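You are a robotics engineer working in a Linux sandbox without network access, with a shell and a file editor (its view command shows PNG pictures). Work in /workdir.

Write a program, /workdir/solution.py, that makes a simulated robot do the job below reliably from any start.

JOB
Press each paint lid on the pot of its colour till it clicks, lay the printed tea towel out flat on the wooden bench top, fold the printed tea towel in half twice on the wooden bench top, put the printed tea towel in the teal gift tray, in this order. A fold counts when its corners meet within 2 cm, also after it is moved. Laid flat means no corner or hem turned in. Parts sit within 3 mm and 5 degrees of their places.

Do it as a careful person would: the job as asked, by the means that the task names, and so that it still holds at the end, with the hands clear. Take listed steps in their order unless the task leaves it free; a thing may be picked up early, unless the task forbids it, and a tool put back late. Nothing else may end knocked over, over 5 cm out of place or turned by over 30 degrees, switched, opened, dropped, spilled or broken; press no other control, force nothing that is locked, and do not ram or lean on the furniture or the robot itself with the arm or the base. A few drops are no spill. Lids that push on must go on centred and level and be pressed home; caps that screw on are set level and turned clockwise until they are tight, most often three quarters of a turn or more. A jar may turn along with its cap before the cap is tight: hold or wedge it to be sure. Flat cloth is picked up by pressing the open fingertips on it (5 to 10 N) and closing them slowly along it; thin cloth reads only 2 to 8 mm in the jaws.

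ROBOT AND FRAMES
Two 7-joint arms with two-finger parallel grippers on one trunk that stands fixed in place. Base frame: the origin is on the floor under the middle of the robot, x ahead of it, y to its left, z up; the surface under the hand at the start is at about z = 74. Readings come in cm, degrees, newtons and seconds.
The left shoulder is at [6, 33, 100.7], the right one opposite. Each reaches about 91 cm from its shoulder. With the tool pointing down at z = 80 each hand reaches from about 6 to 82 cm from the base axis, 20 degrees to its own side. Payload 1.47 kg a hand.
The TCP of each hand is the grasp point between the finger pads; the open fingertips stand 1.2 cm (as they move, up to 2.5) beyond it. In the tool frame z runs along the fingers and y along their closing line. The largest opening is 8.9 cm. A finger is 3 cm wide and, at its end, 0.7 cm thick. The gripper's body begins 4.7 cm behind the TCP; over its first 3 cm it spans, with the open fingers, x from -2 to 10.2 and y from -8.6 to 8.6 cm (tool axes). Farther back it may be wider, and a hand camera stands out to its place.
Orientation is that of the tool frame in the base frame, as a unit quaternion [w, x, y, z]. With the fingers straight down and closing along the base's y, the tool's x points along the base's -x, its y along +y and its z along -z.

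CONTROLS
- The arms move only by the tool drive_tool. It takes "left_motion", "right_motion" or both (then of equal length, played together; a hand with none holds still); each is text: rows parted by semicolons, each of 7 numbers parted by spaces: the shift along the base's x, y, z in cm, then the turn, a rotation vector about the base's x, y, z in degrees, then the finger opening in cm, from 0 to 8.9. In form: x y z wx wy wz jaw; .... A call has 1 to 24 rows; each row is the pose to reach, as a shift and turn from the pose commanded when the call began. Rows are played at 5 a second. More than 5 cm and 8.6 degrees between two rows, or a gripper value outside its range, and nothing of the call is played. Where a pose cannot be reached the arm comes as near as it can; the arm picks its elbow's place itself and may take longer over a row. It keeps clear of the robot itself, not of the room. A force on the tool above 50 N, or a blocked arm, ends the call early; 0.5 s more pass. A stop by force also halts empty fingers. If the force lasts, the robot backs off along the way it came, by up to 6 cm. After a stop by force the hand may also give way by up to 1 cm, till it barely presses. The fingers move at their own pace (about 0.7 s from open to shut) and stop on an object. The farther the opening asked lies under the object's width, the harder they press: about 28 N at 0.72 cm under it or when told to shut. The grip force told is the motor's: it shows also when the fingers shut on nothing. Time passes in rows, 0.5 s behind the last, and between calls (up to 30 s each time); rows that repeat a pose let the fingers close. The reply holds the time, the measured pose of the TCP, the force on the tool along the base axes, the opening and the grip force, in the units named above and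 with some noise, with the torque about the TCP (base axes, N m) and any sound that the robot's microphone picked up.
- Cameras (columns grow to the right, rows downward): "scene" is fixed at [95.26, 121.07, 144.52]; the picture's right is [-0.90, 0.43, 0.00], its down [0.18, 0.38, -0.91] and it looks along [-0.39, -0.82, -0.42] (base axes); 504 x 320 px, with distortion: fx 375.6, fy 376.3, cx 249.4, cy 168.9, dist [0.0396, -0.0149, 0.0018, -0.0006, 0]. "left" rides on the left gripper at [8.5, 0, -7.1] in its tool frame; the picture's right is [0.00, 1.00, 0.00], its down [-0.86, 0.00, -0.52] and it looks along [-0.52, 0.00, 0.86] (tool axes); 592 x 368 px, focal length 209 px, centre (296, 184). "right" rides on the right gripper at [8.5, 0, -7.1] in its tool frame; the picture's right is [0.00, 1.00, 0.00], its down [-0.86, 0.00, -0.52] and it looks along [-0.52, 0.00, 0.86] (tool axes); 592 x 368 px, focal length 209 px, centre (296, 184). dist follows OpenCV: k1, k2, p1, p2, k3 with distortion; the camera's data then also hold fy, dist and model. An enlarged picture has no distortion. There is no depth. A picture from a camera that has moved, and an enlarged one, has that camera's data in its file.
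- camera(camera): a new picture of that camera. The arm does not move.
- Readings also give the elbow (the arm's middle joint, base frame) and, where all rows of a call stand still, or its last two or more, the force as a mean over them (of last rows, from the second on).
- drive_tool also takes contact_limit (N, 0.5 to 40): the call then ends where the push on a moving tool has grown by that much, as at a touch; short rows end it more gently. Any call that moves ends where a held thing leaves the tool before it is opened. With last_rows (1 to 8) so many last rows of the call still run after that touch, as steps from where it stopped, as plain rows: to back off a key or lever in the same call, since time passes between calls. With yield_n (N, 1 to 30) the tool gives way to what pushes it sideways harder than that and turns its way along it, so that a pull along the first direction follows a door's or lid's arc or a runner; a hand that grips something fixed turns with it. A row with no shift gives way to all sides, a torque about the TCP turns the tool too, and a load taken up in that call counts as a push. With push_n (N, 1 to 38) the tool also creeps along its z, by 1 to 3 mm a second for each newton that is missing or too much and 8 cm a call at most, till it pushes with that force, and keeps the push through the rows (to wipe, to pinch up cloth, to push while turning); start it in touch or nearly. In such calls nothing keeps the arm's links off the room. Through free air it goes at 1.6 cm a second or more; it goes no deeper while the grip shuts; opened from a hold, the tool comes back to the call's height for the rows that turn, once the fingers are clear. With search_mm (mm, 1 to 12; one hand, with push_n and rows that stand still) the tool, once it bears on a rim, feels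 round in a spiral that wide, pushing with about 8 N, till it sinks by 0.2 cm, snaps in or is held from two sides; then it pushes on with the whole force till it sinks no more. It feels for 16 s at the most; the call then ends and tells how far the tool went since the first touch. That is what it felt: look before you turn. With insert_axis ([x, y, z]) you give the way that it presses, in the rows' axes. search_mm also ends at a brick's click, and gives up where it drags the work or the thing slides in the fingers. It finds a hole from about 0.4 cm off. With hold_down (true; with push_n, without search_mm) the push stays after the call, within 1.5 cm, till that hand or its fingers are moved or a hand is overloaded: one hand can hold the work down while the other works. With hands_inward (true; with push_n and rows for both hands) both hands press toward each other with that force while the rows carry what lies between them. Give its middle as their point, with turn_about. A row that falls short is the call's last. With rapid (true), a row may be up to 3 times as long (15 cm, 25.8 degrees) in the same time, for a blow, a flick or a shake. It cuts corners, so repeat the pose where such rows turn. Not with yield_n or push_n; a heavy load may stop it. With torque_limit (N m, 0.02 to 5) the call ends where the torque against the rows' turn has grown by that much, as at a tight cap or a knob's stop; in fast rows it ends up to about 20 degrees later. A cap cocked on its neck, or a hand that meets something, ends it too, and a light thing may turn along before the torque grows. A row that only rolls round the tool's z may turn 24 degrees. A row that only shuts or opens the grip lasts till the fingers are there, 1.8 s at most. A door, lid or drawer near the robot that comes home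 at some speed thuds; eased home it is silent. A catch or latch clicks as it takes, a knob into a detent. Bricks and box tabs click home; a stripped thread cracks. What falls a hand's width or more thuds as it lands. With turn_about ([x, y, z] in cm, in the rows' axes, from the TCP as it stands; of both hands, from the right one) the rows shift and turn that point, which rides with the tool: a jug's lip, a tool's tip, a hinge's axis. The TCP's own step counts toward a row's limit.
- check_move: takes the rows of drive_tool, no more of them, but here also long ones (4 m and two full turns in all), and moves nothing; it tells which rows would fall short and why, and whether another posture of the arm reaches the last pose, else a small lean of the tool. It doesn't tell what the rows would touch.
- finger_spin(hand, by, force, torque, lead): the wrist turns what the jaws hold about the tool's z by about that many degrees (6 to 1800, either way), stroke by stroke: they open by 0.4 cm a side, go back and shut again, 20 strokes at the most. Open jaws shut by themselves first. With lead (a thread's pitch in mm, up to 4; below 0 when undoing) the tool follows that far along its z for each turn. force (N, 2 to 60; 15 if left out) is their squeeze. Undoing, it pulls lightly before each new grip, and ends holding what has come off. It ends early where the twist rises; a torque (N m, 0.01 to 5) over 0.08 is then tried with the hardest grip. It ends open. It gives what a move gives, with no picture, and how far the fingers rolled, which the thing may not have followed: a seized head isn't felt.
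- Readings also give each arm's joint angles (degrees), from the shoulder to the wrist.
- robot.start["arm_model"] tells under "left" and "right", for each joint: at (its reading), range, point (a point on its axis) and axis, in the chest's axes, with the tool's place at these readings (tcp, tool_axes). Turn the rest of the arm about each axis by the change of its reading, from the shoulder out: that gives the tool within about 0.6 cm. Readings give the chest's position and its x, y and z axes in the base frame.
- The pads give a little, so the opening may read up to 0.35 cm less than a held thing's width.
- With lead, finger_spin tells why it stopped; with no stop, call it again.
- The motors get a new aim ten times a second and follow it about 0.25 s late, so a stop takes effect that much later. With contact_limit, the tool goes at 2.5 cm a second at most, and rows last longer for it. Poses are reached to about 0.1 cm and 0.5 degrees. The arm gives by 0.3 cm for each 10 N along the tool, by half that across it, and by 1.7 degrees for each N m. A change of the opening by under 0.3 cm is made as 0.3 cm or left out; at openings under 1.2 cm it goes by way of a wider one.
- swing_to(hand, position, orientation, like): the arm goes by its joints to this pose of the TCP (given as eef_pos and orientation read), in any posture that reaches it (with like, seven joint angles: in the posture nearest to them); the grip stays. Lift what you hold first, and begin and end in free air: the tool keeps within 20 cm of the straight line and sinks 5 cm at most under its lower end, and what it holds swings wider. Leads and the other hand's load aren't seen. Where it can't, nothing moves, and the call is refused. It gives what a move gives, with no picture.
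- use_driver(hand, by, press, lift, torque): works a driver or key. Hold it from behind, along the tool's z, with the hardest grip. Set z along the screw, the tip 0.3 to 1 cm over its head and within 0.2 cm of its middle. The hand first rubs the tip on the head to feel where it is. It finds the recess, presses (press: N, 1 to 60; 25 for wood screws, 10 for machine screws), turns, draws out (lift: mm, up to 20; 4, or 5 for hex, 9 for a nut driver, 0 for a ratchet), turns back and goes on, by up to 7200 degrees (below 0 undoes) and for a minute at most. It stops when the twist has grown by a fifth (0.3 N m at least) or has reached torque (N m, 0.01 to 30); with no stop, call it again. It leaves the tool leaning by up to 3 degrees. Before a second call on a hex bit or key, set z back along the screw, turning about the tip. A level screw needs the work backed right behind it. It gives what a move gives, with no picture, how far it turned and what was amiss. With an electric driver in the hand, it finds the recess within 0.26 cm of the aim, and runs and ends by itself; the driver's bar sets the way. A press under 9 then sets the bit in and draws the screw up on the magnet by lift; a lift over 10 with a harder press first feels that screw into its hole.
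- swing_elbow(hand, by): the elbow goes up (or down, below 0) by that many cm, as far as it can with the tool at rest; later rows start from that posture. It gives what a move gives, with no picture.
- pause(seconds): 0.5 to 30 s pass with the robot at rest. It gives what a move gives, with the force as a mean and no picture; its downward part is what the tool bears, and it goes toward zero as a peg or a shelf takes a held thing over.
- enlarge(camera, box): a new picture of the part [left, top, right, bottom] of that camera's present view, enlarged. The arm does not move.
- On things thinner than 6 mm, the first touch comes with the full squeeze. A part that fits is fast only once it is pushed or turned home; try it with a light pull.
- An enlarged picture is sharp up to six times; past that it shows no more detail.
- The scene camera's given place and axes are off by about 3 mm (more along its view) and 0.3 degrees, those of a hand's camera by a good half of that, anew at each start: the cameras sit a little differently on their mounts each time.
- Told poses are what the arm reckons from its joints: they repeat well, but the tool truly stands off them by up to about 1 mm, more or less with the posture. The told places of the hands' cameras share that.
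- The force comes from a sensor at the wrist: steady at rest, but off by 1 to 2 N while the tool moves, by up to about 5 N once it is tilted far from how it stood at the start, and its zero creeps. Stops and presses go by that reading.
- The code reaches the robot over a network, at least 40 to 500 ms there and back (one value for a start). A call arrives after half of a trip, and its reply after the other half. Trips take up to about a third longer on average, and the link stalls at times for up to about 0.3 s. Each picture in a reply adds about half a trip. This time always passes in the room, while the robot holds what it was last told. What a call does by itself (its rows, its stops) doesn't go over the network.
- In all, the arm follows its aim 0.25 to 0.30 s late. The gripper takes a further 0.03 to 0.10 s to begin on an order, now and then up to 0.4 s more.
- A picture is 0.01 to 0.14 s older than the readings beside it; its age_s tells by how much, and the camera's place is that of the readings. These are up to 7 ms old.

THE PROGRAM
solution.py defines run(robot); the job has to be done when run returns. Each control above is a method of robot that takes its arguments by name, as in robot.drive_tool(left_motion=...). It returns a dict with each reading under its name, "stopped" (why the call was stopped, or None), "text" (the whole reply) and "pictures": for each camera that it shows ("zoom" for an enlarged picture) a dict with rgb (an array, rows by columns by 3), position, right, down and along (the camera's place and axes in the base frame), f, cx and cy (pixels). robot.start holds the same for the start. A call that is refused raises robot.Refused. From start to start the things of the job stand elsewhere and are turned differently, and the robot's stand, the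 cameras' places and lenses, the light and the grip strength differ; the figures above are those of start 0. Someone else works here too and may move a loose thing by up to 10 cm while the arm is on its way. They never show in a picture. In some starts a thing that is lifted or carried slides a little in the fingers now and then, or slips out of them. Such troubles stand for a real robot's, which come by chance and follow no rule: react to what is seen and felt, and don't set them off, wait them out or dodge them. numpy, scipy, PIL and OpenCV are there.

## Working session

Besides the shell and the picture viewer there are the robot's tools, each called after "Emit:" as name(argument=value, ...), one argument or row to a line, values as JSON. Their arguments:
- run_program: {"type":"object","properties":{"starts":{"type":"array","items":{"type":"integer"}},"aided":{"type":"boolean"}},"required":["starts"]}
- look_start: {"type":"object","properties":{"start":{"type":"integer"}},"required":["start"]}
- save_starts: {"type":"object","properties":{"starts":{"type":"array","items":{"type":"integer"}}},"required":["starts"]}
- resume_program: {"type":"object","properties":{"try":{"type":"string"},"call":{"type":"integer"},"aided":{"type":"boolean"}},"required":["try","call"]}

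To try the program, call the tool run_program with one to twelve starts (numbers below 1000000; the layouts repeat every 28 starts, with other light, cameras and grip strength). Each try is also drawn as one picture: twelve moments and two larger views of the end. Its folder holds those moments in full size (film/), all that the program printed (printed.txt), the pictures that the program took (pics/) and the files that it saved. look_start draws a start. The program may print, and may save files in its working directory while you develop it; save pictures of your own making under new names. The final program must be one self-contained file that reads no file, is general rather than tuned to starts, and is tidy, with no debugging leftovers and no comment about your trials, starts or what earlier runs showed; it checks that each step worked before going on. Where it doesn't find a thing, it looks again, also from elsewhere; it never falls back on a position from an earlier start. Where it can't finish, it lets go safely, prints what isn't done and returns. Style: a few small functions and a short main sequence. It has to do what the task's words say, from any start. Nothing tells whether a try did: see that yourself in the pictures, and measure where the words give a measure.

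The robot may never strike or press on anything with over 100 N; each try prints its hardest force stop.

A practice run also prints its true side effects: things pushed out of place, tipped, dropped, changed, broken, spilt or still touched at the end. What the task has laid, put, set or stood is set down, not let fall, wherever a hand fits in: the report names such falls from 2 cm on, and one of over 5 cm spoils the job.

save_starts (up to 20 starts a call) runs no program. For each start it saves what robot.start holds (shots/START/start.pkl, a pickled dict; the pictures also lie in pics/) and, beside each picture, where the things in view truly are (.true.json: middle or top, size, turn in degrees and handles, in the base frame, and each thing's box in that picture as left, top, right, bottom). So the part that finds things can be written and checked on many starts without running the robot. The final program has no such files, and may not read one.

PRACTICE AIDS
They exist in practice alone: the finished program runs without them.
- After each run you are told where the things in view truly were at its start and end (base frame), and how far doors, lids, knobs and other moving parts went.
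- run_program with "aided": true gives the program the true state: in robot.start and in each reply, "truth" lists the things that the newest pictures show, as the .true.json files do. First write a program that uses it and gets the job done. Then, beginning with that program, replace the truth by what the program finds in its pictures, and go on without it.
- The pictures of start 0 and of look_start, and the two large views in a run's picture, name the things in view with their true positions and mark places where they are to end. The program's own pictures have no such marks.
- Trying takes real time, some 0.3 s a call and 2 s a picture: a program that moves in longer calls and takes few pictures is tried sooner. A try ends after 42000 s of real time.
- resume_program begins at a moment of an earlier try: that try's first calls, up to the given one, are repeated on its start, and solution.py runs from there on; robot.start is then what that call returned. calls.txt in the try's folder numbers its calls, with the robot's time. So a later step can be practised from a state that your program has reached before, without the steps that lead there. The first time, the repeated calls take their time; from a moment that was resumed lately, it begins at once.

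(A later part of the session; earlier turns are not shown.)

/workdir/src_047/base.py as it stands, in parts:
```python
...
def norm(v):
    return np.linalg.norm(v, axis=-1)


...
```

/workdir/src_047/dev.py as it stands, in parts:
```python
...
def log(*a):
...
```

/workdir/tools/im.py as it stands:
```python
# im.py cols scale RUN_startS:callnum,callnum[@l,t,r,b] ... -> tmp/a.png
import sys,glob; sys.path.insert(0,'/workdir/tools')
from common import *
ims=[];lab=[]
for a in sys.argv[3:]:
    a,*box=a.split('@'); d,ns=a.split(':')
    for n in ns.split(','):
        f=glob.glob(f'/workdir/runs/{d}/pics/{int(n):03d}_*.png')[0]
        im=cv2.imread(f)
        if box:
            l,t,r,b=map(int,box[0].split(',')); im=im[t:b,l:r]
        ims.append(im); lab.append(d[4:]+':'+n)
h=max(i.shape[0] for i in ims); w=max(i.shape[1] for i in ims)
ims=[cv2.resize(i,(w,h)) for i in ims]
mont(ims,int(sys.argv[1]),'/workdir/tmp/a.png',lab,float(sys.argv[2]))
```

```bash
cd /workdir; grep -n "PIC" runs/051_start552/log.txt | cut -c1-150 | tail -14; python tools/im.py 2 1.2 051_start552:24,25,27,28; cat runs/051_start552/printed.txt | head -30; ls -la runs/051_start552 | head -12
```

```text
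60:#38 [149] PIC 15 left [[59.5, -14.7, 74.2], [60.2, -15.1, 74.6], [60.4, -13.9, 75.8], [59.6, -14.5, 74.1]] 0.27 76.6
62:#39 [149] PIC 16 right [[59.5, -14.7, 74.2], [60.2, -15.1, 74.6], [60.4, -13.9, 75.8], [59.6, -14.5, 74.1]] 0.27 76.6
64:#40 [150] PIC 17 left [[59.5, -14.7, 74.2], [60.2, -15.1, 74.6], [60.4, -13.9, 75.8], [59.6, -14.5, 74.1]] 0.27 76.6
68:#43 [154] PIC 18 left [[59.5, -14.7, 74.2], [60.2, -15.1, 74.6], [60.4, -13.9, 75.8], [59.6, -14.5, 74.1]] 0.27 76.6
69:#44 [155] PIC 19 right [[59.5, -14.7, 74.2], [60.2, -15.1, 74.6], [60.4, -13.9, 75.8], [59.6, -14.5, 74.1]] 0.27 76.6
85:#52 [214] PIC 20 left [166, 100, 426, 262] [[59.6, -15.2, 74.2], [60.3, -15.7, 74.6], [60.5, -14.4, 75.8], [59.6, -15.1, 74.1]] 0.22 77.5
89:#54 [249] PIC 21 left [[41.8, 39.3, 78.2], [42.1, 40.4, 78.0], [43.6, 41.7, 79.8], [41.7, 39.4, 77.7]] 0.07 94.5
97:#58 [298] PIC 22 left [[42.1, 39.7, 74.5], [42.6, 41.1, 74.5], [41.9, 41.9, 75.2], [41.4, 39.6, 74.5]] 0.2 78.8
101:#61 [311] PIC 23 left [[41.7, 39.9, 74.5], [42.0, 41.2, 74.5], [41.3, 42.0, 75.3], [41.1, 39.7, 74.5]] 0.25 77.2
105:#64 [314] PIC 24 left [[41.7, 39.9, 74.5], [42.0, 41.2, 74.5], [41.3, 42.0, 75.3], [41.1, 39.7, 74.5]] 0.25 77.2
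107:#65 [315] PIC 25 left [[41.7, 39.9, 74.5], [42.0, 41.2, 74.5], [41.3, 42.0, 75.3], [41.1, 39.7, 74.5]] 0.25 77.2
121:#72 [349] PIC 26 left [[42.2, 39.7, 74.5], [42.6, 41.0, 74.5], [41.9, 41.8, 75.3], [41.6, 39.5, 74.5]] 0.26 77.3
133:#78 [372] PIC 27 left [[42.2, 39.8, 74.5], [42.6, 40.9, 74.5], [41.8, 41.7, 75.3], [41.7, 39.5, 74.5]] 0.26 77.3
151:#87 [424] PIC 28 left [[42.5, 39.8, 74.5], [43.0, 41.0, 74.5], [42.9, 41.6, 75.0], [42.0, 39.5, 74.5]] 0.25 77.3
total 1480
drwxr-xr-x   4 agent agent    4096 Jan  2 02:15 .
drwxr-xr-x 284 agent agent   12288 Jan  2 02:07 ..
-rw-r--r--   1 agent agent    4636 Jan  1  1970 calls.txt
drwxr-xr-x   2 agent agent    4096 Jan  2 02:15 film
-rw-r--r--   1 agent agent 1263346 Jan  1  1970 film.png
-rw-r--r--   1 agent agent   17520 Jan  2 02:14 log.txt
drwxr-xr-x   2 agent agent    4096 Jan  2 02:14 pics
-rw-r--r--   1 agent agent       0 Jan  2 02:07 printed.txt
-rw-r--r--   1 agent agent   71451 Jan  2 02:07 solution.py
-rw-r--r--   1 agent agent    1561 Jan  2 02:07 truth000.json
-rw-r--r--   1 agent agent    1293 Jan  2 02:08 truth001.jsonTraceback (most recent call last):
  File "/workdir/tools/im.py", line 8, in <module>
    f=glob.glob(f'/workdir/runs/{d}/pics/{int(n):03d}_*.png')[0]
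      ~~~~~~~~~~~~~~~~~~~~~~~~~~~~~~~~~~~~~~~~~~~~~~~~~~~~~~~^^^
IndexError: list index out of range
```

View /workdir/tmp/a.png

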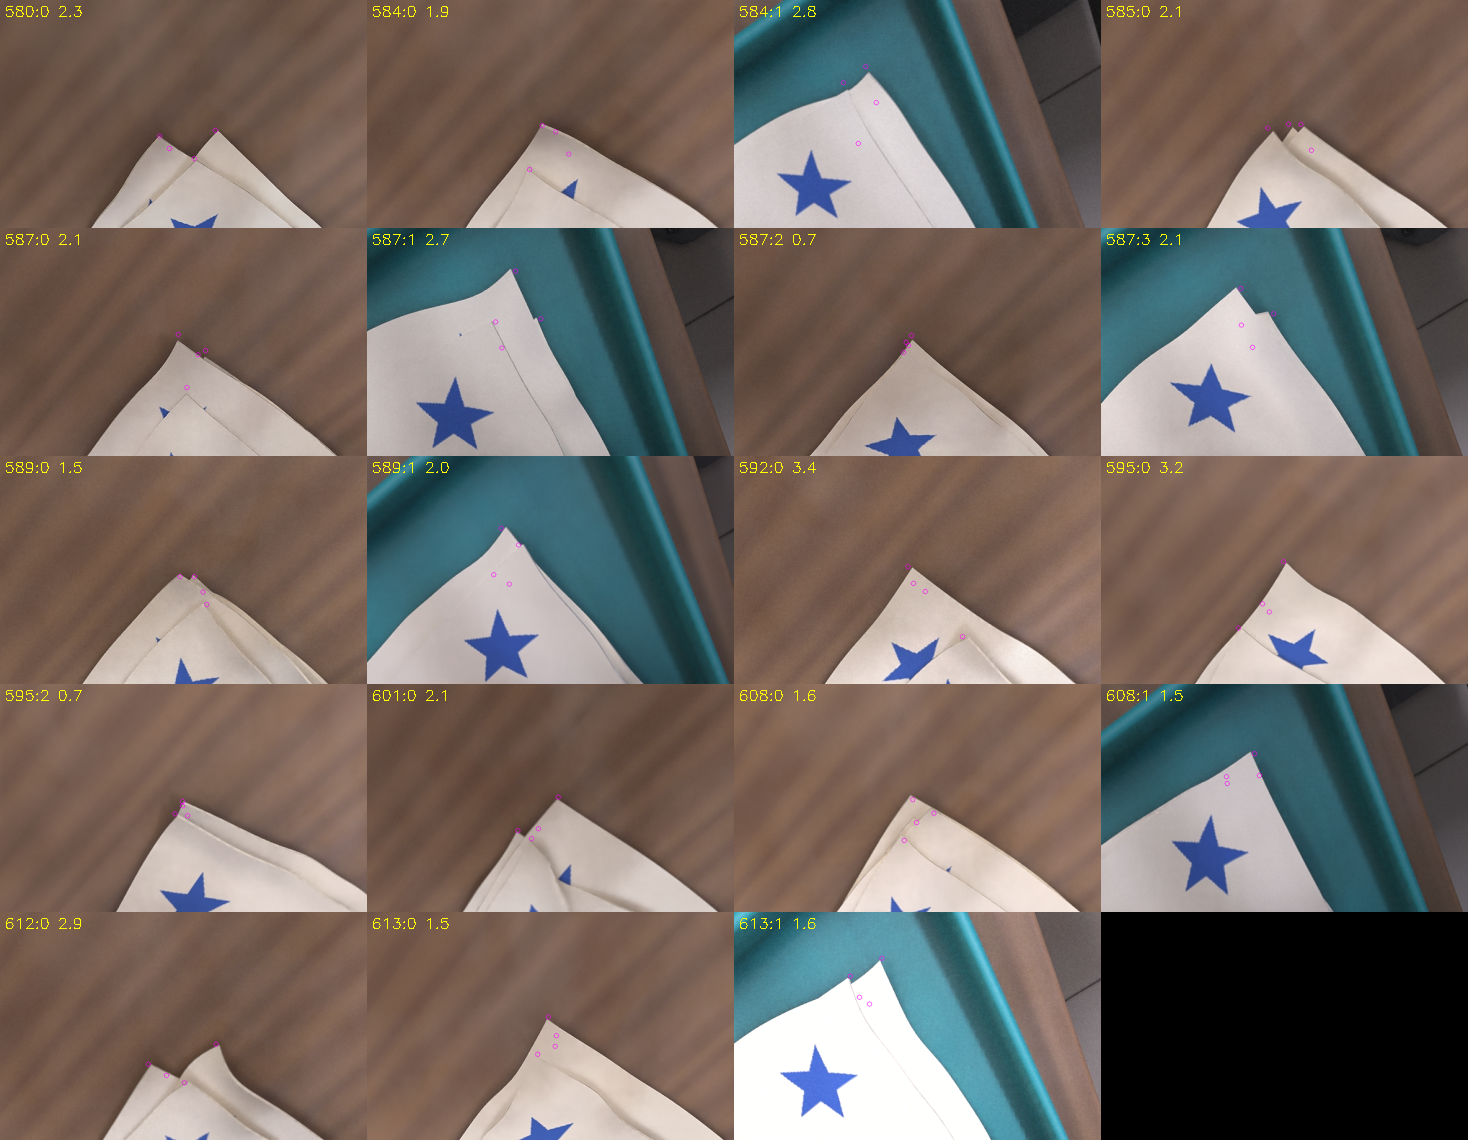

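```bash
cd /workdir; ls runs/051_start552/pics | grep png | tr '\n' ' '; cat tools/im.py; python - <<'E'
import json
t=json.load(open('/workdir/runs/051_start552/truth025.json'))
for x in t: print(x)
E
```

```text
165_left.png 168_left.png 169_right.png 172_left.png 173_right.png 179_zoom.png 181_left.png 182_zoom.png 183_zoom.png 186_left.png 187_right.png 189_left.png 190_right.png 191_zoom.png 192_zoom.png 204_left.png 205_right.png 206_left.png 209_left.png 210_right.png 219_zoom.png 221_left.png 226_left.png 229_left.png 232_left.png 233_left.png 241_left.png 247_left.png 257_left.png # im.py cols scale RUN_startS:callnum,callnum[@l,t,r,b] ... -> tmp/a.png
import sys,glob; sys.path.insert(0,'/workdir/tools')
from common import *
ims=[];lab=[]
for a in sys.argv[3:]:
    a,*box=a.split('@'); d,ns=a.split(':')
    for n in ns.split(','):
        f=glob.glob(f'/workdir/runs/{d}/pics/{int(n):03d}_*.png')[0]
        im=cv2.imread(f)
        if box:
            l,t,r,b=map(int,box[0].split(',')); im=im[t:b,l:r]
        ims.append(im); lab.append(d[4:]+':'+n)
h=max(i.shape[0] for i in ims); w=max(i.shape[1] for i in ims)
ims=[cv2.resize(i,(w,h)) for i in ims]
mont(ims,int(sys.argv[1]),'/workdir/tmp/a.png',lab,float(sys.argv[2]))
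{'name': 'red paint lid', 'centre': [38.6, -46.7, 75.5], 'size': [4.1, 4.1, 1.2], 'yaw': 157.0, 'tilt': 0, 'foot_top_z': [74.9, 76.1]}
{'name': 'yellow paint lid', 'centre': [27.2, -64.2, 74.6], 'size': [4.1, 4.1, 1.2], 'yaw': 158.0, 'tilt': 0, 'foot_top_z': [74.0, 75.2]}
{'name': 'green paint lid', 'centre': [45.4, -44.8, 75.3], 'size': [4.1, 4.1, 1.2], 'yaw': 11.0, 'tilt': 23, 'foot_top_z': [73.8, 76.9]}
{'name': 'blue paint lid', 'centre': [43.3, -54.0, 75.5], 'size': [4.1, 4.1, 1.2], 'yaw': 9.0, 'tilt': 0, 'foot_top_z': [74.9, 76.1]}
{'name': 'orange paint lid', 'centre': [26.3, -47.2, 75.3], 'size': [4.1, 4.1, 1.2], 'yaw': -168.0, 'tilt': 23, 'foot_top_z': [73.9, 76.8]}
{'name': 'black paint lid', 'centre': [23.5, -57.1, 74.6], 'size': [4.1, 4.1, 1.2], 'yaw': -3.0, 'tilt': 0, 'foot_top_z': [74.0, 75.2]}
{'name': 'printed tea towel', 'centre': [33.5, 29.2, 75.1], 'corners': [[25.9, 41.7, 75.1], [26.1, 17.3, 76.0], [43.1, 18.0, 74.5], [41.3, 42.0, 75.3]], 'top_z': 77.2, 'own_corners': [[41.7, 39.9, 74.5], [42.0, 41.2, 74.5], [41.3, 42.0, 75.3], [41.1, 39.7, 74.5]], 'lies_open': 0.25}
{'name': 'wooden bench top', 'top': [62.3, -12.8, 74.0], 'size': [118.0, 80.0], 'yaw': 90.0}
{'name': 'towel tray', 'top': [34.6, 30.4, 74.4], 'size': [29.2, 21.7], 'yaw': -91.0}
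{'name': 'teal gift tray', 'centre': [34.6, 30.4, 75.7], 'size': [30.0, 22.5, 3.5], 'yaw': -91.0, 'tilt': 0, 'foot_top_z': [74.0, 77.5]}
{'name': 'lid board', 'centre': [36.3, -49.8, 74.4], 'size': [12.6, 19.0, 0.9], 'yaw': -90.0, 'tilt': 0, 'foot_top_z': [74.0, 74.9]}
{'name': 'paint set', 'centre': [55.3, -48.8, 76.1], 'size': [16.4, 11.0, 4.2], 'yaw': -90.0, 'tilt': 0, 'foot_top_z': [74.0, 78.2]}
```

```bash
cd /workdir; python tools/im.py 2 1.2 051_start552:221,226,229,232; sed -n 86,101p runs/051_start552/log.txt | cut -c1-250
```

```text
STATE shut     (-0.4 -0.0  0.1) (-0.4  0.1  0.2) ( 0.3  0.6  0.6) ( 0.5 -0.7  1.8) xy 1.3 3d 2.0 mean [60.0, -15.1] hand [57.91, -2.98, 0.01] 0.22 77.5
HELD 1.15 1.0
#53 [247] t=322.7  l n=20 [42.31, 39.48, 91.19, 270.32, -0.4, -0.57] F[0.3, -3.7, -0.7] w0.84 j7=75 | r n=20 [42.17, 18.88, 91.24, 270.16, 0.24, -0.08] F[-0.5, 3.8, -0.5] w0.48 j7=-35 |   
#54 [249] PIC 21 left [[41.8, 39.3, 78.2], [42.1, 40.4, 78.0], [43.6, 41.7, 79.8], [41.7, 39.4, 77.7]] 0.07 94.5
STATE hung     (-0.8 -0.6  3.3) (-0.9 -0.5  3.8) ( 0.2 -0.2  3.6) ( 1.5  1.3  5.4) xy 3.0 3d 3.6 mean [42.3, 40.2] hand [42.31, 39.48, 16.79] 0.07 94.5
#55 [264] t=325.1  l n=7 [40.08, 39.52, 86.37, 268.54, 0.0, 0.0] F[0.1, -2.8, -0.3] w0.84 j7=73 | r n=7 [39.54, 18.96, 86.42, 268.79, 0.32, -0.0] F[-0.2, 2.8, 0.0] w0.48 j7=-32 |   
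STATE land     (-0.7 -0.9  0.1) (-0.8 -0.1  0.1) ( 0.2 -0.0  0.1) ( 1.3  1.1  1.9) xy 2.8 3d 3.4 mean [42.22, 40.3] hand [40.08, 39.52, 11.97] 0.09 89.7
#56 [279] t=327.4  l n=8 [34.5, 39.5, 80.4, 268.54, 0.0, 0.0] F[0.2, -2.3, -0.2] w0.84 j7=71 | r n=8 [34.1, 19.0, 80.41, 268.22, -0.17, -0.32] F[-0.3, 2.5, -0.3] w0.48 j7=-26 |   
STATE land     (-1.0 -0.8  0.1) (-0.9 -0.1  0.2) ( 0.4  1.0  0.1) ( 1.4 -0.0  0.8) xy 2.5 3d 2.6 mean [42.32, 40.48] hand [34.5, 39.5, 6.0] 0.16 83.7
#57 [296] t=329.6  l n=7 [30.39, 39.85, 75.47, 268.54, 0.41, 0.08] F[1.1, -0.5, 6.3] w0.84 j7=68 | r n=7 [29.74, 19.58, 75.59, 268.54, 0.41, 0.4] F[-0.1, 1.5, 5.6] w0.53 j7=-23 |   
STATE land     (-1.0 -0.6  0.1) (-0.9  0.1  0.1) ( 0.5  0.6  0.1) ( 1.3 -0.1  0.8) xy 2.4 3d 2.5 mean [42.0, 40.58] hand [30.39, 39.85, 1.07] 0.2 78.8
#58 [298] PIC 22 left [[42.1, 39.7, 74.5], [42.6, 41.1, 74.5], [41.9, 41.9, 75.2], [41.4, 39.6, 74.5]] 0.2 78.8
STATE down     (-1.0 -0.6  0.1) (-0.9  0.1  0.1) ( 0.5  0.6  0.1) ( 1.3 -0.1  0.8) xy 2.4 3d 2.5 mean [42.0, 40.58] hand [30.39, 39.85, 1.07] 0.2 78.8
#59 [309] t=331.8  l n=5 [28.13, 39.82, 79.68, 268.54, -0.16, 0.16] F[0.1, 0.0, -0.4] w3.96 j7=67 | r n=5 [27.61, 19.3, 79.63, 269.03, 0.16, -0.0] F[-0.2, 0.2, -0.2] w3.96 j7=-21 |   
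#60 [310] t=332.7  l n=1 [30.14, 39.68, 83.0, 268.54, -0.32, 0.17] F[0.3, -0.1, -0.4] w3.96 j7=68 | r n=1 [29.62, 19.31, 83.01, 268.54, 0.16, -0.0] F[-0.3, 0.2, -0.4] w3.96 j7=-22 |   
#61 [311] PIC 23 left [[41.7, 39.9, 74.5], [42.0, 41.2, 74.5], [41.3, 42.0, 75.3], [41.1, 39.7, 74.5]] 0.25 77.2
```

View /workdir/tmp/a.png

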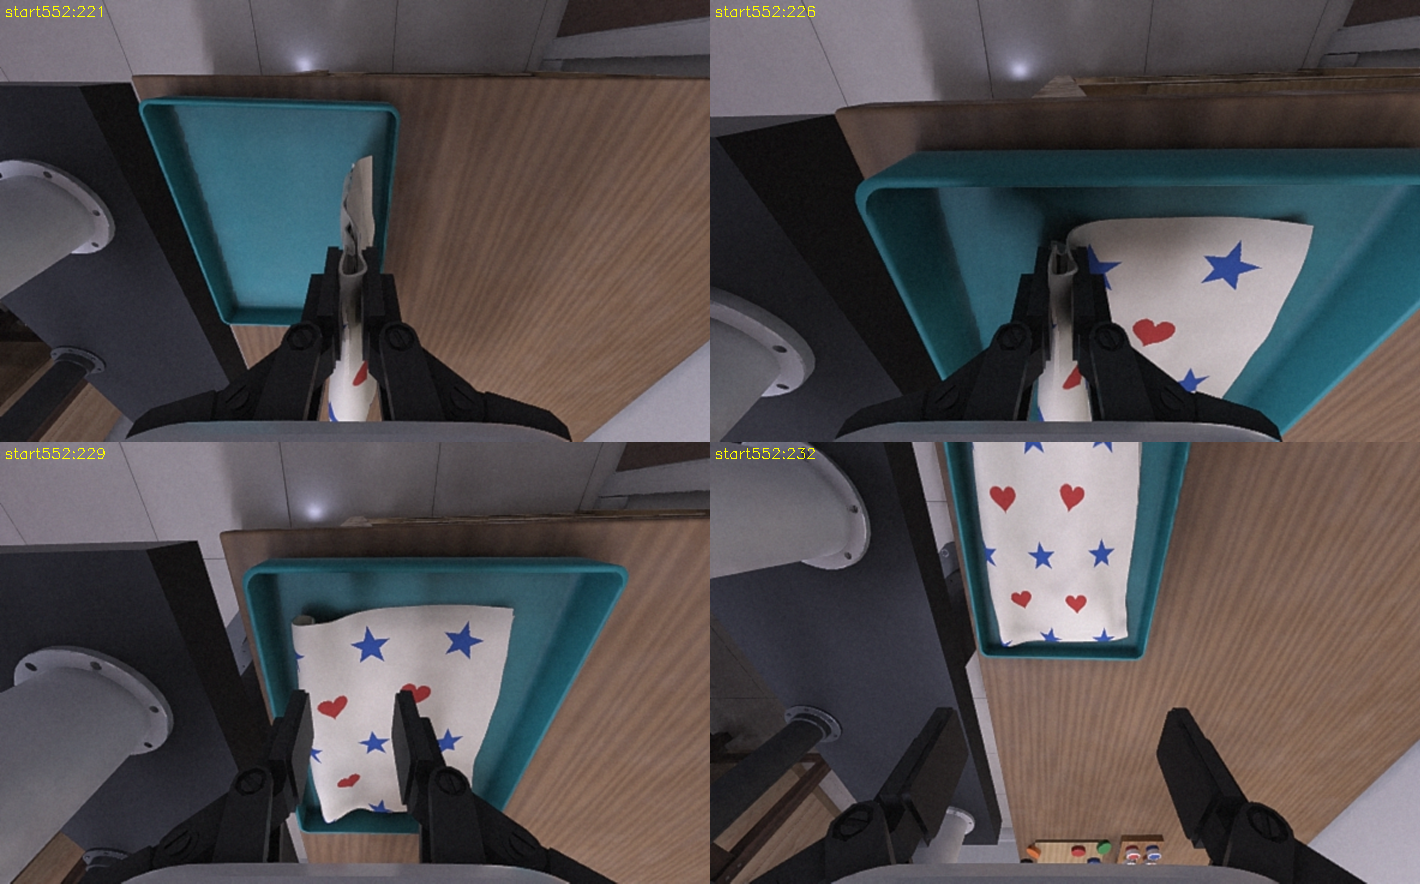

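```bash
cd /workdir; for r in 038 039 040 041 042 047 051; do echo == $r; cat runs/${r}_start*/log.txt | awk '{print $1}' | grep -v '^#' | sort | uniq -c | awk '{printf "%s:%s ",$2,$1}'; echo; done; grep -E "^(ENDS|TAILS|JUDGE|HUNG|INTRAY|SLID|DOWN|FOLDED)" runs/040_start*/log.txt | head -14 | cut -c1-260
```

```text
== 038
BEHIND:23 BENCH:12 COMBED:29 DOWN:29 EARS:21 END:4 ENDS:64 FETCHED:12 FOLDED:25 HELD:61 HUNG:4 LAID:29 LOAD:326 LOOSE:29 NOTE:29 PRESS:146 RELAX:2 SETBACK:12 SHUT:36 TAILS:21 TIP:21 TRAYSEEN:83 VARIANT:12 VIEW_flat:45 Z_corner:35 Z_down:29 Z_edge:61 Z_loose:29 Z_shut:36 
== 039
BEHIND:12 BENCH:12 COMBED:33 DOWN:29 EARS:30 END:16 ENDS:59 EXC:3 FETCHED:12 FOLDED:29 HELD:58 HUNG:8 LOAD:326 LOOSE:29 NOTE:33 PINS:82 PRESS:161 RELAX:5 SETBACK:10 SHUT:30 SWEPT:26 TAILS:21 TIP:30 TRAYSEEN:93 VARIANT:12 VIEW_flat:51 Z_corner:48 Z_down:29 Z_edge:58 Z_loose:29 Z_shut:30 Z_swept:26 
== 040
:12 BEHIND:11 BENCH:12 CHECK:36 COMBED:70 CORNERS:26 DOWN:37 EARS:62 END:9 ENDS:73 FETCHED:14 FOLDED:21 File:60 HELD:72 HUNG:5 IRONED:22 JOINTS:163 JUDGE:5 LATE(bot):12 LOAD:588 LOOSE:37 NOTE:70 PINS:41 PRESS:319 RELAX:31 SETBACK:34 SHUT:16 SWEPT:11 TAILS:32 TIP:81 TRAYSEEN:196 TimeoutError::12 Traceback:12 VIEW_flat:120 Z_corner:94 Z_down:37 Z_edge:72 Z_loose:37 Z_shut:16 Z_swept:11 main(robot):12 pack_towel(bot,:12 raise:12 scene:12 ~~~~^^^^^:12 ~~~~^^^^^^^:12 ~~~~~~~^^^^^^^^^^^^:12 ~~~~~~~~~~^^^^^^^^^^^^:12 
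== 041
:12 BEHIND:19 BENCH:12 CHECK:31 COMBED:49 CORNERS:19 DOWN:46 EARS:41 END:26 ENDS:76 EXC:1 FETCHED:23 FOLDED:46 File:60 HELD:75 HUNG:13 INCHED:26 JOINTS:106 JUDGE:14 LATE(bot):12 LOAD:521 LOOSE:46 NOTE:49 PEER:27 PINS:49 PRESS:257 RELAX:18 SETBACK:12 SHUT:36 SLID:37 SWEPT:14 TAILS:36 TIP:51 TRAYSEEN:164 TimeoutError::12 Traceback:12 VIEW_flat:86 Z_corner:66 Z_down:46 Z_edge:75 Z_loose:46 Z_shut:36 Z_swept:14 main(robot):12 pack_towel(bot,:12 raise:12 scene:12 ~~~~^^^^^:12 ~~~~^^^^^^^:12 ~~~~~~~^^^^^^^^^^^^:12 ~~~~~~~~~~^^^^^^^^^^^^:12 
== 042
:12 BEHIND:15 BENCH:12 CHECK:29 COMBED:50 CORNERS:17 DOWN:40 EARS:40 ENDS:78 EXC:2 FETCHED:17 FOLDED:31 File:60 HELD:77 HUNG:8 INCHED:16 INTRAY:16 JOINTS:119 JUDGE:15 LATE(bot):12 LOAD:502 LOOSE:40 NOTE:52 PRESS:255 RELAX:25 SETBACK:21 SHUT:36 SLID:34 TAILS:32 TIP:57 TRAYSEEN:162 TimeoutError::12 Traceback:12 VIEW_flat:91 Z_corner:66 Z_down:40 Z_edge:77 Z_loose:40 Z_shut:36 main(robot):12 pack_towel(bot,:12 raise:12 scene:12 ~~~~^^^^^:12 ~~~~^^^^^^^:12 ~~~~~~~^^^^^^^^^^^^:12 ~~~~~~~~~~^^^^^^^^^^^^:12 
== 047
:12 AFTER:46 BEHIND:45 BENCH:12 CHECK:25 COMBED:39 CORNERS:13 DEFICIT:10 DOWN:36 EARS:34 ENDS:76 FETCHED:18 FOLDED:26 File:48 HELD:76 HUNG:10 INTRAY:10 JOINTS:82 JUDGE:13 LATE(bot):12 LOAD:626 LOOSE:36 NOTE:40 PEER:23 PRESS:223 RELAX:19 REPAIRED:10 SETBACK:11 SHUT:46 SLID:27 STATE:20 TAILS:26 TIP:39 TRAYSEEN:120 TimeoutError::12 Traceback:12 VIEW_flat:72 Z_corner:56 Z_down:36 Z_edge:76 Z_shut:46 main(robot):12 raise:12 scene:12 ~~~~^^^^^:12 ~~~~^^^^^^^:12 
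== 051
AFTER:5 BEHIND:1 CORNER:1 DOWN:1 ENDS:2 FOLDED:2 HELD:2 LOAD:21 LOOSE:1 PRESS:5 SHUT:1 SLID:1 STATE:15 TAILS:1 TRAYSEEN:3 Z_down:1 Z_edge:1 Z_shut:1 
runs/040_start449/log.txt:ENDS 1 0 [35.91, 6.57] [35.9, -28.9] TW (36.1 -28.2 1.8) (36.0 6.6 0.1) (85.5 5.6 0.1) (84.8 -28.3 0.1) xy 60.0 xyz 60.0 open 1.0 top 1.8
runs/040_start449/log.txt:ENDS 1 0 [35.46, 6.05] [38.47, -29.6] TW (85.6 -25.5 0.2) (83.5 8.5 1.6) (35.7 5.6 0.6) (38.5 -29.1 0.6) xy 58.8 xyz 58.8 open 0.98 top 1.6
runs/040_start449/log.txt:TAILS [59.85, 6.5] [63.2, -28.32] -0.8 TW (63.5 -27.6 0.5) (59.1 6.4 1.6) (44.9 4.7 12.9) (46.6 -28.6 13.1) xy 37.3 xyz 39.3 open 0.53 top 14.4
runs/040_start449/log.txt:DOWN [56.45, 4.29, 75.02] [60.52, -27.44, 75.04] TW (64.5 -27.6 0.6) (59.1 6.4 1.6) (56.2 5.7 1.0) (60.5 -27.4 1.3) xy 34.4 xyz 34.4 open 0.5 top 2.6
runs/040_start449/log.txt:ENDS 1 0 [39.52, 2.04] [33.59, -22.06] TW (33.8 -21.7 0.7) (41.8 -4.0 3.7) (83.1 6.2 0.1) (82.0 -26.0 0.1) xy 56.6 xyz 56.7 open 0.77 top 3.7
runs/040_start449/log.txt:ENDS 1 0 [33.97, 5.14] [34.83, -23.28] TW (84.2 -19.2 0.6) (83.3 5.5 1.1) (34.0 4.9 0.6) (34.8 -17.9 0.6) xy 55.7 xyz 55.7 open 0.83 top 1.8
runs/040_start449/log.txt:ENDS 1 0 [35.98, 5.46] [36.14, -30.14] TW (36.2 -29.2 0.8) (36.1 5.6 0.1) (84.1 5.5 1.5) (78.4 -19.9 1.8) xy 59.1 xyz 59.2 open 0.96 top 2.2
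runs/040_start449/log.txt:ENDS 1 0 [35.87, 9.92] [35.46, -25.48] TW (84.7 -25.5 0.5) (83.7 8.5 1.6) (35.9 9.3 0.5) (35.7 -24.6 0.1) xy 59.9 xyz 59.9 open 0.99 top 1.7
runs/040_start449/log.txt:TAILS [60.15, 4.75] [61.95, -30.56] -0.04 TW (62.0 -29.3 0.4) (59.4 4.7 1.6) (45.7 5.0 13.1) (45.7 -28.2 13.2) xy 38.0 xyz 40.0 open 0.5 top 14.8
runs/040_start449/log.txt:DOWN [56.68, 2.31, 75.04] [59.31, -29.15, 75.12] TW (64.0 -29.1 0.4) (59.2 4.9 1.6) (56.5 3.5 1.2) (59.3 -29.5 1.3) xy 34.4 xyz 34.4 open 0.48 top 3.2
runs/040_start449/log.txt:FOLDED [24.56, 36.97] 842.84 TW (64.5 -29.3 0.1) (60.4 4.9 0.6) (60.7 3.1 2.0) (62.8 -29.0 1.8) xy 34.4 xyz 34.4 open 0.5 top 2.0
runs/040_start449/log.txt:ENDS 2 0 [60.78, 4.59] [37.57, 3.47] TW (64.5 -29.3 0.1) (60.4 4.9 0.6) (60.7 3.1 2.0) (62.8 -29.0 1.8) xy 34.4 xyz 34.4 open 0.5 top 2.0
runs/040_start449/log.txt:ENDS 2 0.6 [62.12, 5.04] [38.69, 4.65] TW (63.7 -29.2 0.1) (61.7 5.2 1.0) (62.2 3.9 1.2) (61.9 -29.0 1.8) xy 34.5 xyz 34.5 open 0.5 top 1.8
runs/040_start449/log.txt:TAILS [63.73, -11.13] [40.19, -13.0] 0.18 TW (63.9 -10.5 0.1) (58.5 -5.9 8.6) (59.1 -4.3 9.6) (62.2 -10.2 1.7) xy 7.8 xyz 12.3 open 0.26 top 9.6
```

```bash
cd /workdir; cat > tmp/d13.py <<'E'
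import re,glob,numpy as np,sys
def tw(l): return np.array([list(map(float,t.split())) for t in re.findall(r'\(([-\d. ]+)\)',l.split('TW')[1].split('xy')[0])])
def pts(l): return [np.array(eval(t)) for t in re.findall(r'\[[-\d., ]+\]',l.split('TW')[0])]
ang=lambda v: np.degrees(np.arctan2(v[1],v[0]))
rows=[]
for run in sys.argv[1:]:
  for d in sorted(glob.glob(f'runs/{run}_start*')):
    L=open(d+'/log.txt').read().split('\n'); o=[3,0,1,2] if run>='048' else None; st={}
    for l in L:
        if l.startswith('VIEW_flat'):
            o=None; st={}
            if l.split()[2]=='True':
                c=tw(l); m=c.mean(0); o=[int(np.argmax((c-m)[:,:2]@v)) for v in ((1,-1),(-1,-1),(-1,1),(1,1))]
        if o is None or 'TW (' not in l: continue
        c=tw(l)[o]
        if l.startswith('ENDS 2'):
            e=pts(l); hem=ang(c[2:].mean(0)-c[:2].mean(0))-90
            st=dict(a=ang(e[0]-e[1])-hem,hem=hem)
        elif l.startswith('TAILS') and 'a' in st:
            e=pts(l); st['b']=ang(e[0]-e[1])-st['hem']
        elif l.startswith('ENDS 4') and 'b' in st:
            e=pts(l); st['sp']=ang(e[0]-e[1])-st['hem']; st['bench']=(c[2:].mean(0)-c[:2].mean(0))[0]
        elif l.startswith(('HUNG',)) and 'bench' in st:
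            st['hung']=(c[2:].mean(0)-c[:2].mean(0))[1]
        elif l.startswith(('LOOSE',)) and 'hung' in st:
            st['tray']=(c[2:].mean(0)-c[:2].mean(0))[1]
            print(d[5:],' '.join('%s %5.1f'%kv for kv in st.items())); rows.append(list(st.values())); st={}
        elif run>='048' and l.startswith('ENDS 4'): print(st)
    if run>='048': print(d,st)
R=np.array(rows)
m=R[:,0]+R[:,2]
for name,y in (('hung',R[:,5]-R[:,4]),('tray',R[:,6]-R[:,4])):
    ok=abs(y)<4
    print(name,y[ok].mean(),y[ok].std(),np.corrcoef(m[ok],y[ok])[0,1],np.polyfit(m[ok],y[ok],1),'bench corr',np.corrcoef(R[ok,4],y[ok])[0,1],'spine',np.corrcoef(R[ok,3],y[ok])[0,1])
E
python tmp/d13.py 038 039 040 041 042 051
```

```text
038_start365 a  -3.4 hem   2.8 b   5.6 sp   4.7 bench  -1.6 hung  -1.1 tray  -0.6
038_start368 a  -1.6 hem   1.0 b  10.0 sp   6.4 bench   0.6 hung   1.3 tray   1.5
038_start377 a  -3.8 hem   4.4 b  -2.2 sp  -8.2 bench   1.1 hung  -0.0 tray  -0.9
038_start399 a  -4.4 hem   8.1 b   5.5 sp   2.3 bench  -2.0 hung  -0.8 tray  -0.8
039_start416 a  -3.0 hem   3.3 b   1.7 sp   3.8 bench  -0.5 hung   3.4 tray   3.7
039_start419 a   1.1 hem  -1.8 b  11.6 sp  10.3 bench  -2.8 hung  -1.8 tray  -1.4
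039_start421 a  -5.5 hem   6.1 b   3.5 sp   8.8 bench   0.0 hung   1.0 tray   0.7
039_start424 a  -3.8 hem   3.5 b   7.2 sp   8.7 bench   0.1 hung   0.2 tray   0.0
039_start427 a  -5.9 hem  11.3 b  -1.5 sp  -0.2 bench   1.7 hung   3.4 tray   2.5
039_start433 a  -5.1 hem   4.6 b  -1.2 sp   1.8 bench   2.8 hung   2.4 tray   2.8
039_start445 a  -0.0 hem   5.1 b   7.9 sp   8.8 bench   5.0 hung   5.0 tray   3.6
039_start447 a  -1.9 hem   1.4 b   7.0 sp   8.4 bench  -0.1 hung   0.6 tray  -0.1
040_start449 a  -0.5 hem   1.4 b   3.1 sp   8.7 bench  -1.0 hung   0.5 tray   0.2
040_start455 a  -2.2 hem  10.4 b   2.3 sp  17.5 bench   2.5 hung   3.6 tray   3.7
040_start461 a  -4.4 hem   0.7 b   2.3 sp   1.4 bench  -0.4 hung  -0.2 tray  -0.4
040_start468 a   0.2 hem   4.2 b   7.7 sp  10.2 bench   0.3 hung   1.5 tray   1.8
040_start472 a  -2.6 hem   4.8 b   2.9 sp   4.7 bench   2.1 hung   1.2 tray   1.6
041_start500 a  -3.8 hem   1.4 b   2.5 sp  12.1 bench   1.8 hung   3.5 tray   4.0
041_start500 a  -3.5 hem   5.1 b   0.6 sp   0.1 bench  -0.8 hung   1.2 tray   1.3
041_start501 a  -3.2 hem   6.4 b  -1.2 sp   8.2 bench   0.8 hung   2.0 tray   3.4
041_start503 a  -4.3 hem  12.7 b  -2.7 sp  -6.7 bench   0.4 hung   0.7 tray   0.5
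041_start505 a  -3.1 hem   7.9 b   1.7 sp   7.0 bench   1.8 hung   2.1 tray   2.1
041_start508 a  -4.3 hem   1.2 b  -0.3 sp   3.0 bench   0.5 hung   0.4 tray   0.4
041_start511 a  -3.0 hem  11.1 b   8.7 sp   6.2 bench  -1.6 hung   1.7 tray   0.6
041_start517 a  -6.5 hem   2.7 b   4.6 sp   3.2 bench  -5.2 hung  -1.3 tray  -1.4
041_start524 a  -6.0 hem   3.6 b   2.6 sp   4.3 bench   1.3 hung   1.8 tray   1.3
041_start524 a  -6.7 hem   3.5 b   1.6 sp   3.0 bench  -1.5 hung  -1.0 tray   0.1
041_start528 a  -2.6 hem   7.2 b   7.9 sp  -8.0 bench  -2.1 hung  -4.9 tray  -6.2
041_start529 a  -2.2 hem   0.8 b   6.9 sp   5.5 bench  -0.6 hung  -2.1 tray  -1.1
041_start531 a  -4.3 hem  -1.5 b   3.6 sp   5.3 bench  -0.1 hung  -0.2 tray   0.1
042_start533 a  -3.0 hem   3.0 b  -3.0 sp   1.9 bench   0.4 hung  -0.4 tray  -0.4
042_start536 a   0.9 hem   6.7 b   2.7 sp  -0.8 bench  -1.4 hung  -0.9 tray  -1.2
042_start539 a  -5.2 hem  11.6 b  -2.9 sp  -2.9 bench   1.2 hung   1.8 tray   1.6
042_start552 a   0.7 hem   3.1 b   4.7 sp   3.7 bench  -0.4 hung   0.3 tray  -0.2
042_start557 a  -2.4 hem   0.3 b  -0.3 sp   4.5 bench  -2.1 hung  -1.2 tray  -1.2
042_start557 a  -4.6 hem   8.8 b  -3.9 sp  -5.7 bench   0.5 hung   0.5 tray   0.6
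042_start559 a   0.5 hem   1.4 b   4.5 sp   6.0 bench   0.6 hung   0.7 tray   1.2
042_start564 a  -3.7 hem   9.5 b  -1.2 sp   1.8 bench   0.0 hung   0.2 tray   1.1
runs/051_start552 {'a': np.float64(-3.8986710584909576), 'hem': np.float64(1.6797467291879826), 'b': np.float64(3.0264843800373145), 'sp': np.float64(3.449872558099398), 'bench': np.float64(0.75)}
hung 0.6184210526315799 1.2976913231131277 0.01328874443669938 [0.00328215 0.61899466] bench corr -0.3011087192206081 spine 0.34162968489187173
tray 0.6444444444444457 1.1067204917744948 0.06633915084647778 [0.01381348 0.64852772] bench corr -0.5457888535639001 spine 0.32199331020275734
```

```bash
cd /workdir; python tools/f3.py 047 - "CORNERS 0,JUDGE,REPAIRED" | sed 's/flat\([0-9]*\) z([^)]*)/flat\1/' | grep -v -E "Traceback" | cut -c1-150
```

```text
== 580 [] 2824 s
    flat4 T0.24/0.24 F1 R( 0.5 -0.6) L( 1.7  0.0) z( 0.1  1.8  2.2  0.1)
    JUDGE  ( 0.3 -0.7  0.1) ( 1.0 -0.5  1.1) (-0.6  1.2  0.1) (-0.6 -0.1  1.2) xy 2.3 3d 2.5 T0.41/0.41
    REPAIRED ( 0.4 -0.7  0.1) ( 1.1 -0.6  1.1) (-0.6  1.2  0.1) (-0.8  0.1  1.6) xy 2.5 3d 2.7
    REPAIRED ( 0.3 -0.6  0.1) ( 1.1 -0.5  0.9) (-0.6  1.4  0.1) (-0.8 -0.2  2.2) xy 2.5 3d 2.7
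    F0.36/0.24 F0.36/0.32 F0.52/0.43 SETBACK the fingers did not get the whole edge ['finish', 'put_in_tray', 'take_edge']
    CHECK attempt 1 d3.9 bal chase
== 584 [] 2990 s
    flat5 T0.24/0.24 F1 R( 1.2  1.2) L( 0.6 -0.1) z( 0.1  0.3  0.8  1.3)
    JUDGE  ( 0.1  0.5  0.1) (-0.9  0.3  0.3) ( 0.8  0.4  1.7) (-0.1 -1.3  0.8) xy 1.9 3d 2.2 F0.96/0.4 T0.36/0.36
    REPAIRED ( 0.1  0.3  0.1) (-0.8  0.0  0.3) ( 0.9  0.4  1.1) (-0.1 -0.8  0.6) xy 1.7 3d 1.9
    F0.28/0.28 T0.32/0.56 CHECK attempt 1 d3.3 chase
== 585 [] 2658 s
    flat4 T0.2/0.2 F1 R( 1.3 -0.0) L( 0.8  0.4) z( 0.7  0.7  0.5  1.2)
    JUDGE  ( 0.3  0.1  0.1) (-1.1  0.1  0.4) (-0.0  0.5  0.9) ( 0.9 -0.5  1.4) xy 2.1 3d 2.3 T0.72/0.48
    F0.28/0.28 T0.36/0.28 CHECK attempt 1 d3.9 bal open
== 587 [] 3019 s
    flat2 T0.28/0.25 F1 R( 1.3  1.2) L(-0.9  1.1) z( 0.2  2.0  0.1  0.3)
    JUDGE  (-0.3  0.5  0.2) (-0.1  0.2  1.0) ( 1.0  0.2  1.5) (-0.7 -1.0  1.0) xy 2.1 3d 2.1 T0.25/0.28
    REPAIRED (-0.3  0.5  0.2) (-0.1  0.2  1.2) ( 0.9 -0.0  1.7) (-0.5 -0.7  1.2) xy 1.6 3d 2.0
    T0.31/0.43 CHECK attempt 1 d3.3 open
    flat2 T0.28/0.25 F1 R( 1.7  0.5) L( 0.6  0.9) z( 0.1  2.1  0.6  0.6)
    JUDGE  (-0.1 -0.1  0.1) (-0.1 -0.4  0.6) ( 0.1  0.3  0.8) ( 0.1  0.1  1.2) xy 0.7 3d 1.1 T0.19/0.31
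    F0.4/0.37 F0.4/0.43 T0.4/0.84 CHECK attempt 2 d3.9 bal chase
== 589 [] 2665 s
    flat4 T0.24/0.29 F1 R( 2.0  0.5) L(-0.2  0.2) z( 0.8  1.3  0.9  0.8)
    JUDGE  ( 0.3  0.2  0.1) (-0.3  0.1  0.9) ( 0.8 -0.1  1.4) (-0.7 -0.1  1.2) xy 1.5 3d 1.5 T1.13/0.24
    F0.43/0.31 T0.48/0.36 CHECK attempt 1 d3.9 bal chase
== 592 [] 2569 s
    flat2 T0.23/0.21 F1 R(-0.8  0.2) L( 0.3  0.2) z( 0.7  0.9  0.5  0.4)
    JUDGE  ( 0.1 -0.0  0.3) ( 0.7 -0.1  0.5) ( 1.3  0.2  0.7) (-2.1 -0.0  1.6) xy 3.4 3d 3.5 T0.39/0.23
    REPAIRED (-0.2  0.1  0.1) ( 0.4 -0.0  0.2) ( 0.2  0.3  0.3) (-0.3 -0.3  2.8) xy 0.8 3d 2.7
    F0.31/1.04 T0.39/0.31 CHECK attempt 1 d3.3 chase
== 595 [] 2969 s
    flat2 T0.77/0.2 F1 R( 0.3 -0.2) L( 0.3 -0.1) z( 0.9  0.9  0.9  0.9)
    JUDGE  (-0.0 -0.1  0.2) (-0.4 -0.1  0.4) ( 0.5  1.7  0.1) ( 0.1 -1.5  0.6) xy 3.2 3d 3.3 T0.24/0.33
    REPAIRED (-0.1 -0.4  0.2) (-0.7 -0.4  0.3) ( 0.3  1.7  0.1) ( 0.4 -0.8  0.8) xy 2.5 3d 2.6
    F0.35/0.29 F0.4/0.29 T0.99/0.77 CHECK attempt 1 d3.9 bal open
    flat2 T0.2/0.2 F1 R( 0.2  1.0) L( 0.5  0.4) z( 0.1  0.8  0.8  1.1)
    JUDGE  ( 0.0  0.1  0.1) (-0.4 -0.1  0.4) ( 0.2  0.2  1.3) ( 0.1 -0.2  1.5) xy 0.7 3d 1.4 T0.64/0.29
    F0.33/0.33 F0.33/0.79 F0.4/0.64 SETBACK the fingers did not get the whole edge ['finish', 'put_in_tray', 'take_edge']
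    CHECK attempt 2 d3.3 chase
== 601 [] 2603 s
    flat2 T0.24/0.28 F1 R(-0.4  0.5) L( 0.4 -0.1) z( 0.1  1.1  0.7  0.7)
    JUDGE  (-0.2 -0.1  0.1) ( 0.4 -0.7  0.6) ( 0.1  1.4  0.5) (-0.2 -0.5  0.7) xy 2.1 3d 2.1 T0.24/1.0
    REPAIRED (-0.3 -0.3  0.1) ( 0.3 -0.9  0.6) ( 0.0  1.2  0.5) ( 0.0 -0.1  0.8) xy 2.1 3d 2.1
    F0.4/0.32 F0.4/1.16 T0.4/1.28 CHECK attempt 1 d3.3 open
== 608 [] 2523 s
    flat2 T0.23/0.23 F1 R( 1.3  0.6) L( 0.6  0.1) z( 1.2  1.6  0.7  0.8)
    JUDGE  ( 0.6  0.4  0.5) (-0.1 -0.1  0.7) (-0.3  0.7  1.4) (-0.2 -0.9  1.1) xy 1.6 3d 1.6 T0.2/0.29
    REPAIRED ( 0.5  0.2  0.5) (-0.0 -0.3  0.8) (-0.2  0.6  0.9) (-0.1 -0.6  1.0) xy 1.2 3d 1.2
    T0.33/0.33 CHECK attempt 1 d3.9 bal chase
== 612 [] 3071 s
    flat3 T0.23/0.27 F1 R( 0.7 -0.3) L( 1.3 -0.7) z( 0.7  2.9  1.6  0.6)
    JUDGE  ( 0.1 -0.7  0.4) ( 1.0 -0.8  1.0) (-0.5  1.7  0.6) (-0.5 -0.2  1.6) xy 2.9 3d 2.9 F0.23/0.39 T0.39/0.35
    REPAIRED ( 0.1 -0.9  0.4) ( 1.0 -0.9  1.0) (-0.4  1.5  0.4) (-0.5  0.5  1.8) xy 2.8 3d 2.8
    REPAIRED ( 0.0 -0.9  0.5) ( 0.8 -1.0  1.1) (-0.4  1.6  0.3) (-0.5  0.4  1.8) xy 2.9 3d 3.0
    F0.35/0.27 F0.31/0.27 F0.31/0.35 SETBACK the fingers did not get the whole edge ['finish', 'put_in_tray', 'take_edge']
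    CHECK attempt 1 d3.3 chase
== 613 [] 3039 s
    flat2 T0.23/0.27 F1 R( 1.0 -0.0) L( 0.2 -0.1) z( 0.1  1.7  1.2  1.0)
    JUDGE  (-0.2  0.2  0.1) (-0.4 -0.0  0.5) ( 0.6  0.6  0.9) (-0.1 -0.8  0.7) xy 1.5 3d 1.5 F0.21/0.32 T0.27/0.36
    F0.27/0.32 T0.32/0.53 CHECK attempt 1 d3.9 bal open
== 615 [] 2821 s
```

```bash
cd /workdir; cat > tmp/d14.py <<'E'
import re,glob,numpy as np,sys
def tw(l): return np.array([list(map(float,t.split())) for t in re.findall(r'\(([-\d. ]+)\)',l.split('TW')[1].split('xy')[0])])
def pts(l): return [np.array(eval(t)) for t in re.findall(r'\[[-\d., ]+\]',l.split('TW')[0])]
ang=lambda v: np.degrees(np.arctan2(v[1],v[0]))
rows=[]
for run in sys.argv[1:]:
  for d in sorted(glob.glob(f'runs/{run}_start*')):
    L=open(d+'/log.txt').read().split('\n'); o=[3,0,1,2] if run>='048' else None; st={}
    for l in L:
        if l.startswith('VIEW_flat'):
            o=None; st={}
            if l.split()[2]=='True':
                c=tw(l); m=c.mean(0); o=[int(np.argmax((c-m)[:,:2]@v)) for v in ((1,-1),(-1,-1),(-1,1),(1,1))]
        if o is None or 'TW (' not in l: continue
        c=tw(l)[o]
        if l.startswith('ENDS 4'):
            e=pts(l); u=(e[0]-e[1])/np.linalg.norm(e[0]-e[1])
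            st=dict(sp=ang(u),lo=(c[:2,:2].mean(0)-e[0])@u,up=(c[2:,:2].mean(0)-e[0])@u)
            st['bench']=st['up']-st['lo']
        elif l.startswith(('HUNG',)) and 'bench' in st:
            st['hung']=(c[2:].mean(0)-c[:2].mean(0))[1]
        elif l.startswith(('LOOSE',)) and 'hung' in st:
            st['tray']=(c[2:].mean(0)-c[:2].mean(0))[1]
            print(d[5:],' '.join('%s %5.1f'%kv for kv in st.items())); rows.append(list(st.values())); st={}
    if run>='048': print(d,st)
R=np.array(rows); R=R[(abs(R[:,5]-R[:,3])<2.8)&(abs(R[:,3])<3)]
print(R.mean(0),R.std(0))
for k in (4,5):
    A=np.c_[np.ones(len(R)),R[:,1:3]]; b,*_=np.linalg.lstsq(A,R[:,k],rcond=None); print(b,(R[:,k]-A@b).std())
E
python tmp/d14.py 038 039 040 041 042 051
```

```text
038_start365 sp   7.4 lo  -1.5 up  -3.0 bench  -1.5 hung  -1.1 tray  -0.6
038_start368 sp   7.4 lo  -2.7 up  -2.2 bench   0.5 hung   1.3 tray   1.5
038_start377 sp  -3.8 lo  -0.6 up   0.2 bench   0.9 hung  -0.0 tray  -0.9
038_start399 sp  10.4 lo  -0.8 up  -2.8 bench  -1.9 hung  -0.8 tray  -0.8
039_start416 sp   7.1 lo  -2.0 up  -2.6 bench  -0.5 hung   3.4 tray   3.7
039_start419 sp   8.5 lo  -0.2 up  -3.2 bench  -3.0 hung  -1.8 tray  -1.4
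039_start421 sp  14.8 lo  -1.3 up  -0.9 bench   0.4 hung   1.0 tray   0.7
039_start424 sp  12.2 lo  -0.6 up  -0.5 bench   0.1 hung   0.2 tray   0.0
039_start427 sp  11.2 lo  -3.8 up  -1.9 bench   1.9 hung   3.4 tray   2.5
039_start433 sp   6.4 lo  -2.2 up   0.7 bench   2.9 hung   2.4 tray   2.8
039_start445 sp  14.0 lo  -1.5 up   4.0 bench   5.5 hung   5.0 tray   3.6
039_start447 sp   9.8 lo  -1.1 up  -1.1 bench   0.0 hung   0.6 tray  -0.1
040_start449 sp  10.1 lo  -1.6 up  -2.7 bench  -1.1 hung   0.5 tray   0.2
040_start455 sp  27.9 lo  -3.0 up   0.7 bench   3.7 hung   3.6 tray   3.7
040_start461 sp   2.1 lo  -1.0 up  -1.4 bench  -0.4 hung  -0.2 tray  -0.4
040_start468 sp  14.4 lo  -2.3 up  -1.7 bench   0.6 hung   1.5 tray   1.8
040_start472 sp   9.6 lo  -1.0 up   1.2 bench   2.2 hung   1.2 tray   1.6
041_start500 sp  13.5 lo  -2.7 up  -0.7 bench   2.0 hung   3.5 tray   4.0
041_start500 sp   5.3 lo  -1.8 up  -2.5 bench  -0.7 hung   1.2 tray   1.3
041_start501 sp  14.6 lo  -2.6 up   0.2 bench   2.8 hung   2.0 tray   3.4
041_start503 sp   6.0 lo  -1.1 up  -0.4 bench   0.6 hung   0.7 tray   0.5
041_start505 sp  15.0 lo  -1.5 up   0.8 bench   2.3 hung   2.1 tray   2.1
041_start508 sp   4.2 lo  -2.0 up  -1.6 bench   0.4 hung   0.4 tray   0.4
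041_start511 sp  17.3 lo  -0.8 up  -3.1 bench  -2.3 hung   1.7 tray   0.6
041_start517 sp   5.9 lo  -2.2 up  -6.7 bench  -4.5 hung  -1.3 tray  -1.4
041_start524 sp   7.9 lo  -1.8 up  -0.4 bench   1.4 hung   1.8 tray   1.3
041_start524 sp   6.6 lo  -1.2 up  -2.8 bench  -1.6 hung  -1.0 tray   0.1
041_start528 sp  -0.7 lo   0.2 up  -2.0 bench  -2.1 hung  -4.9 tray  -6.2
041_start529 sp   6.3 lo  -0.3 up  -1.1 bench  -0.8 hung  -2.1 tray  -1.1
041_start531 sp   3.8 lo  -2.9 up  -2.8 bench   0.1 hung  -0.2 tray   0.1
042_start533 sp   4.9 lo  -1.3 up  -0.9 bench   0.4 hung  -0.4 tray  -0.4
042_start536 sp   5.9 lo   0.2 up  -1.2 bench  -1.4 hung  -0.9 tray  -1.2
042_start539 sp   8.8 lo  -2.1 up  -0.7 bench   1.4 hung   1.8 tray   1.6
042_start552 sp   6.7 lo  -0.7 up  -1.0 bench  -0.3 hung   0.3 tray  -0.2
042_start557 sp   4.8 lo  -1.3 up  -3.6 bench  -2.3 hung  -1.2 tray  -1.2
042_start557 sp   3.1 lo  -1.1 up  -0.5 bench   0.6 hung   0.5 tray   0.6
042_start559 sp   7.4 lo  -2.7 up  -1.9 bench   0.8 hung   0.7 tray   1.2
042_start564 sp  11.3 lo  -1.3 up  -1.1 bench   0.2 hung   0.2 tray   1.1
runs/051_start552 {'sp': np.float64(5.1296192872873805), 'lo': np.float64(-1.9152971714928644), 'up': np.float64(-1.1593600187081927), 'bench': np.float64(0.7559371527846717)}
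[ 8.00054579 -1.57331055 -1.23390269  0.33940786  0.61612903  0.71129032] [4.17475211 0.85503217 1.18620841 1.34639379 1.30417364 1.32809041]
[-0.43019848 -1.15709882  0.62739815] 0.6359206580412029
[-0.48956835 -1.24061078  0.6086439 ] 0.6025419650236199
```

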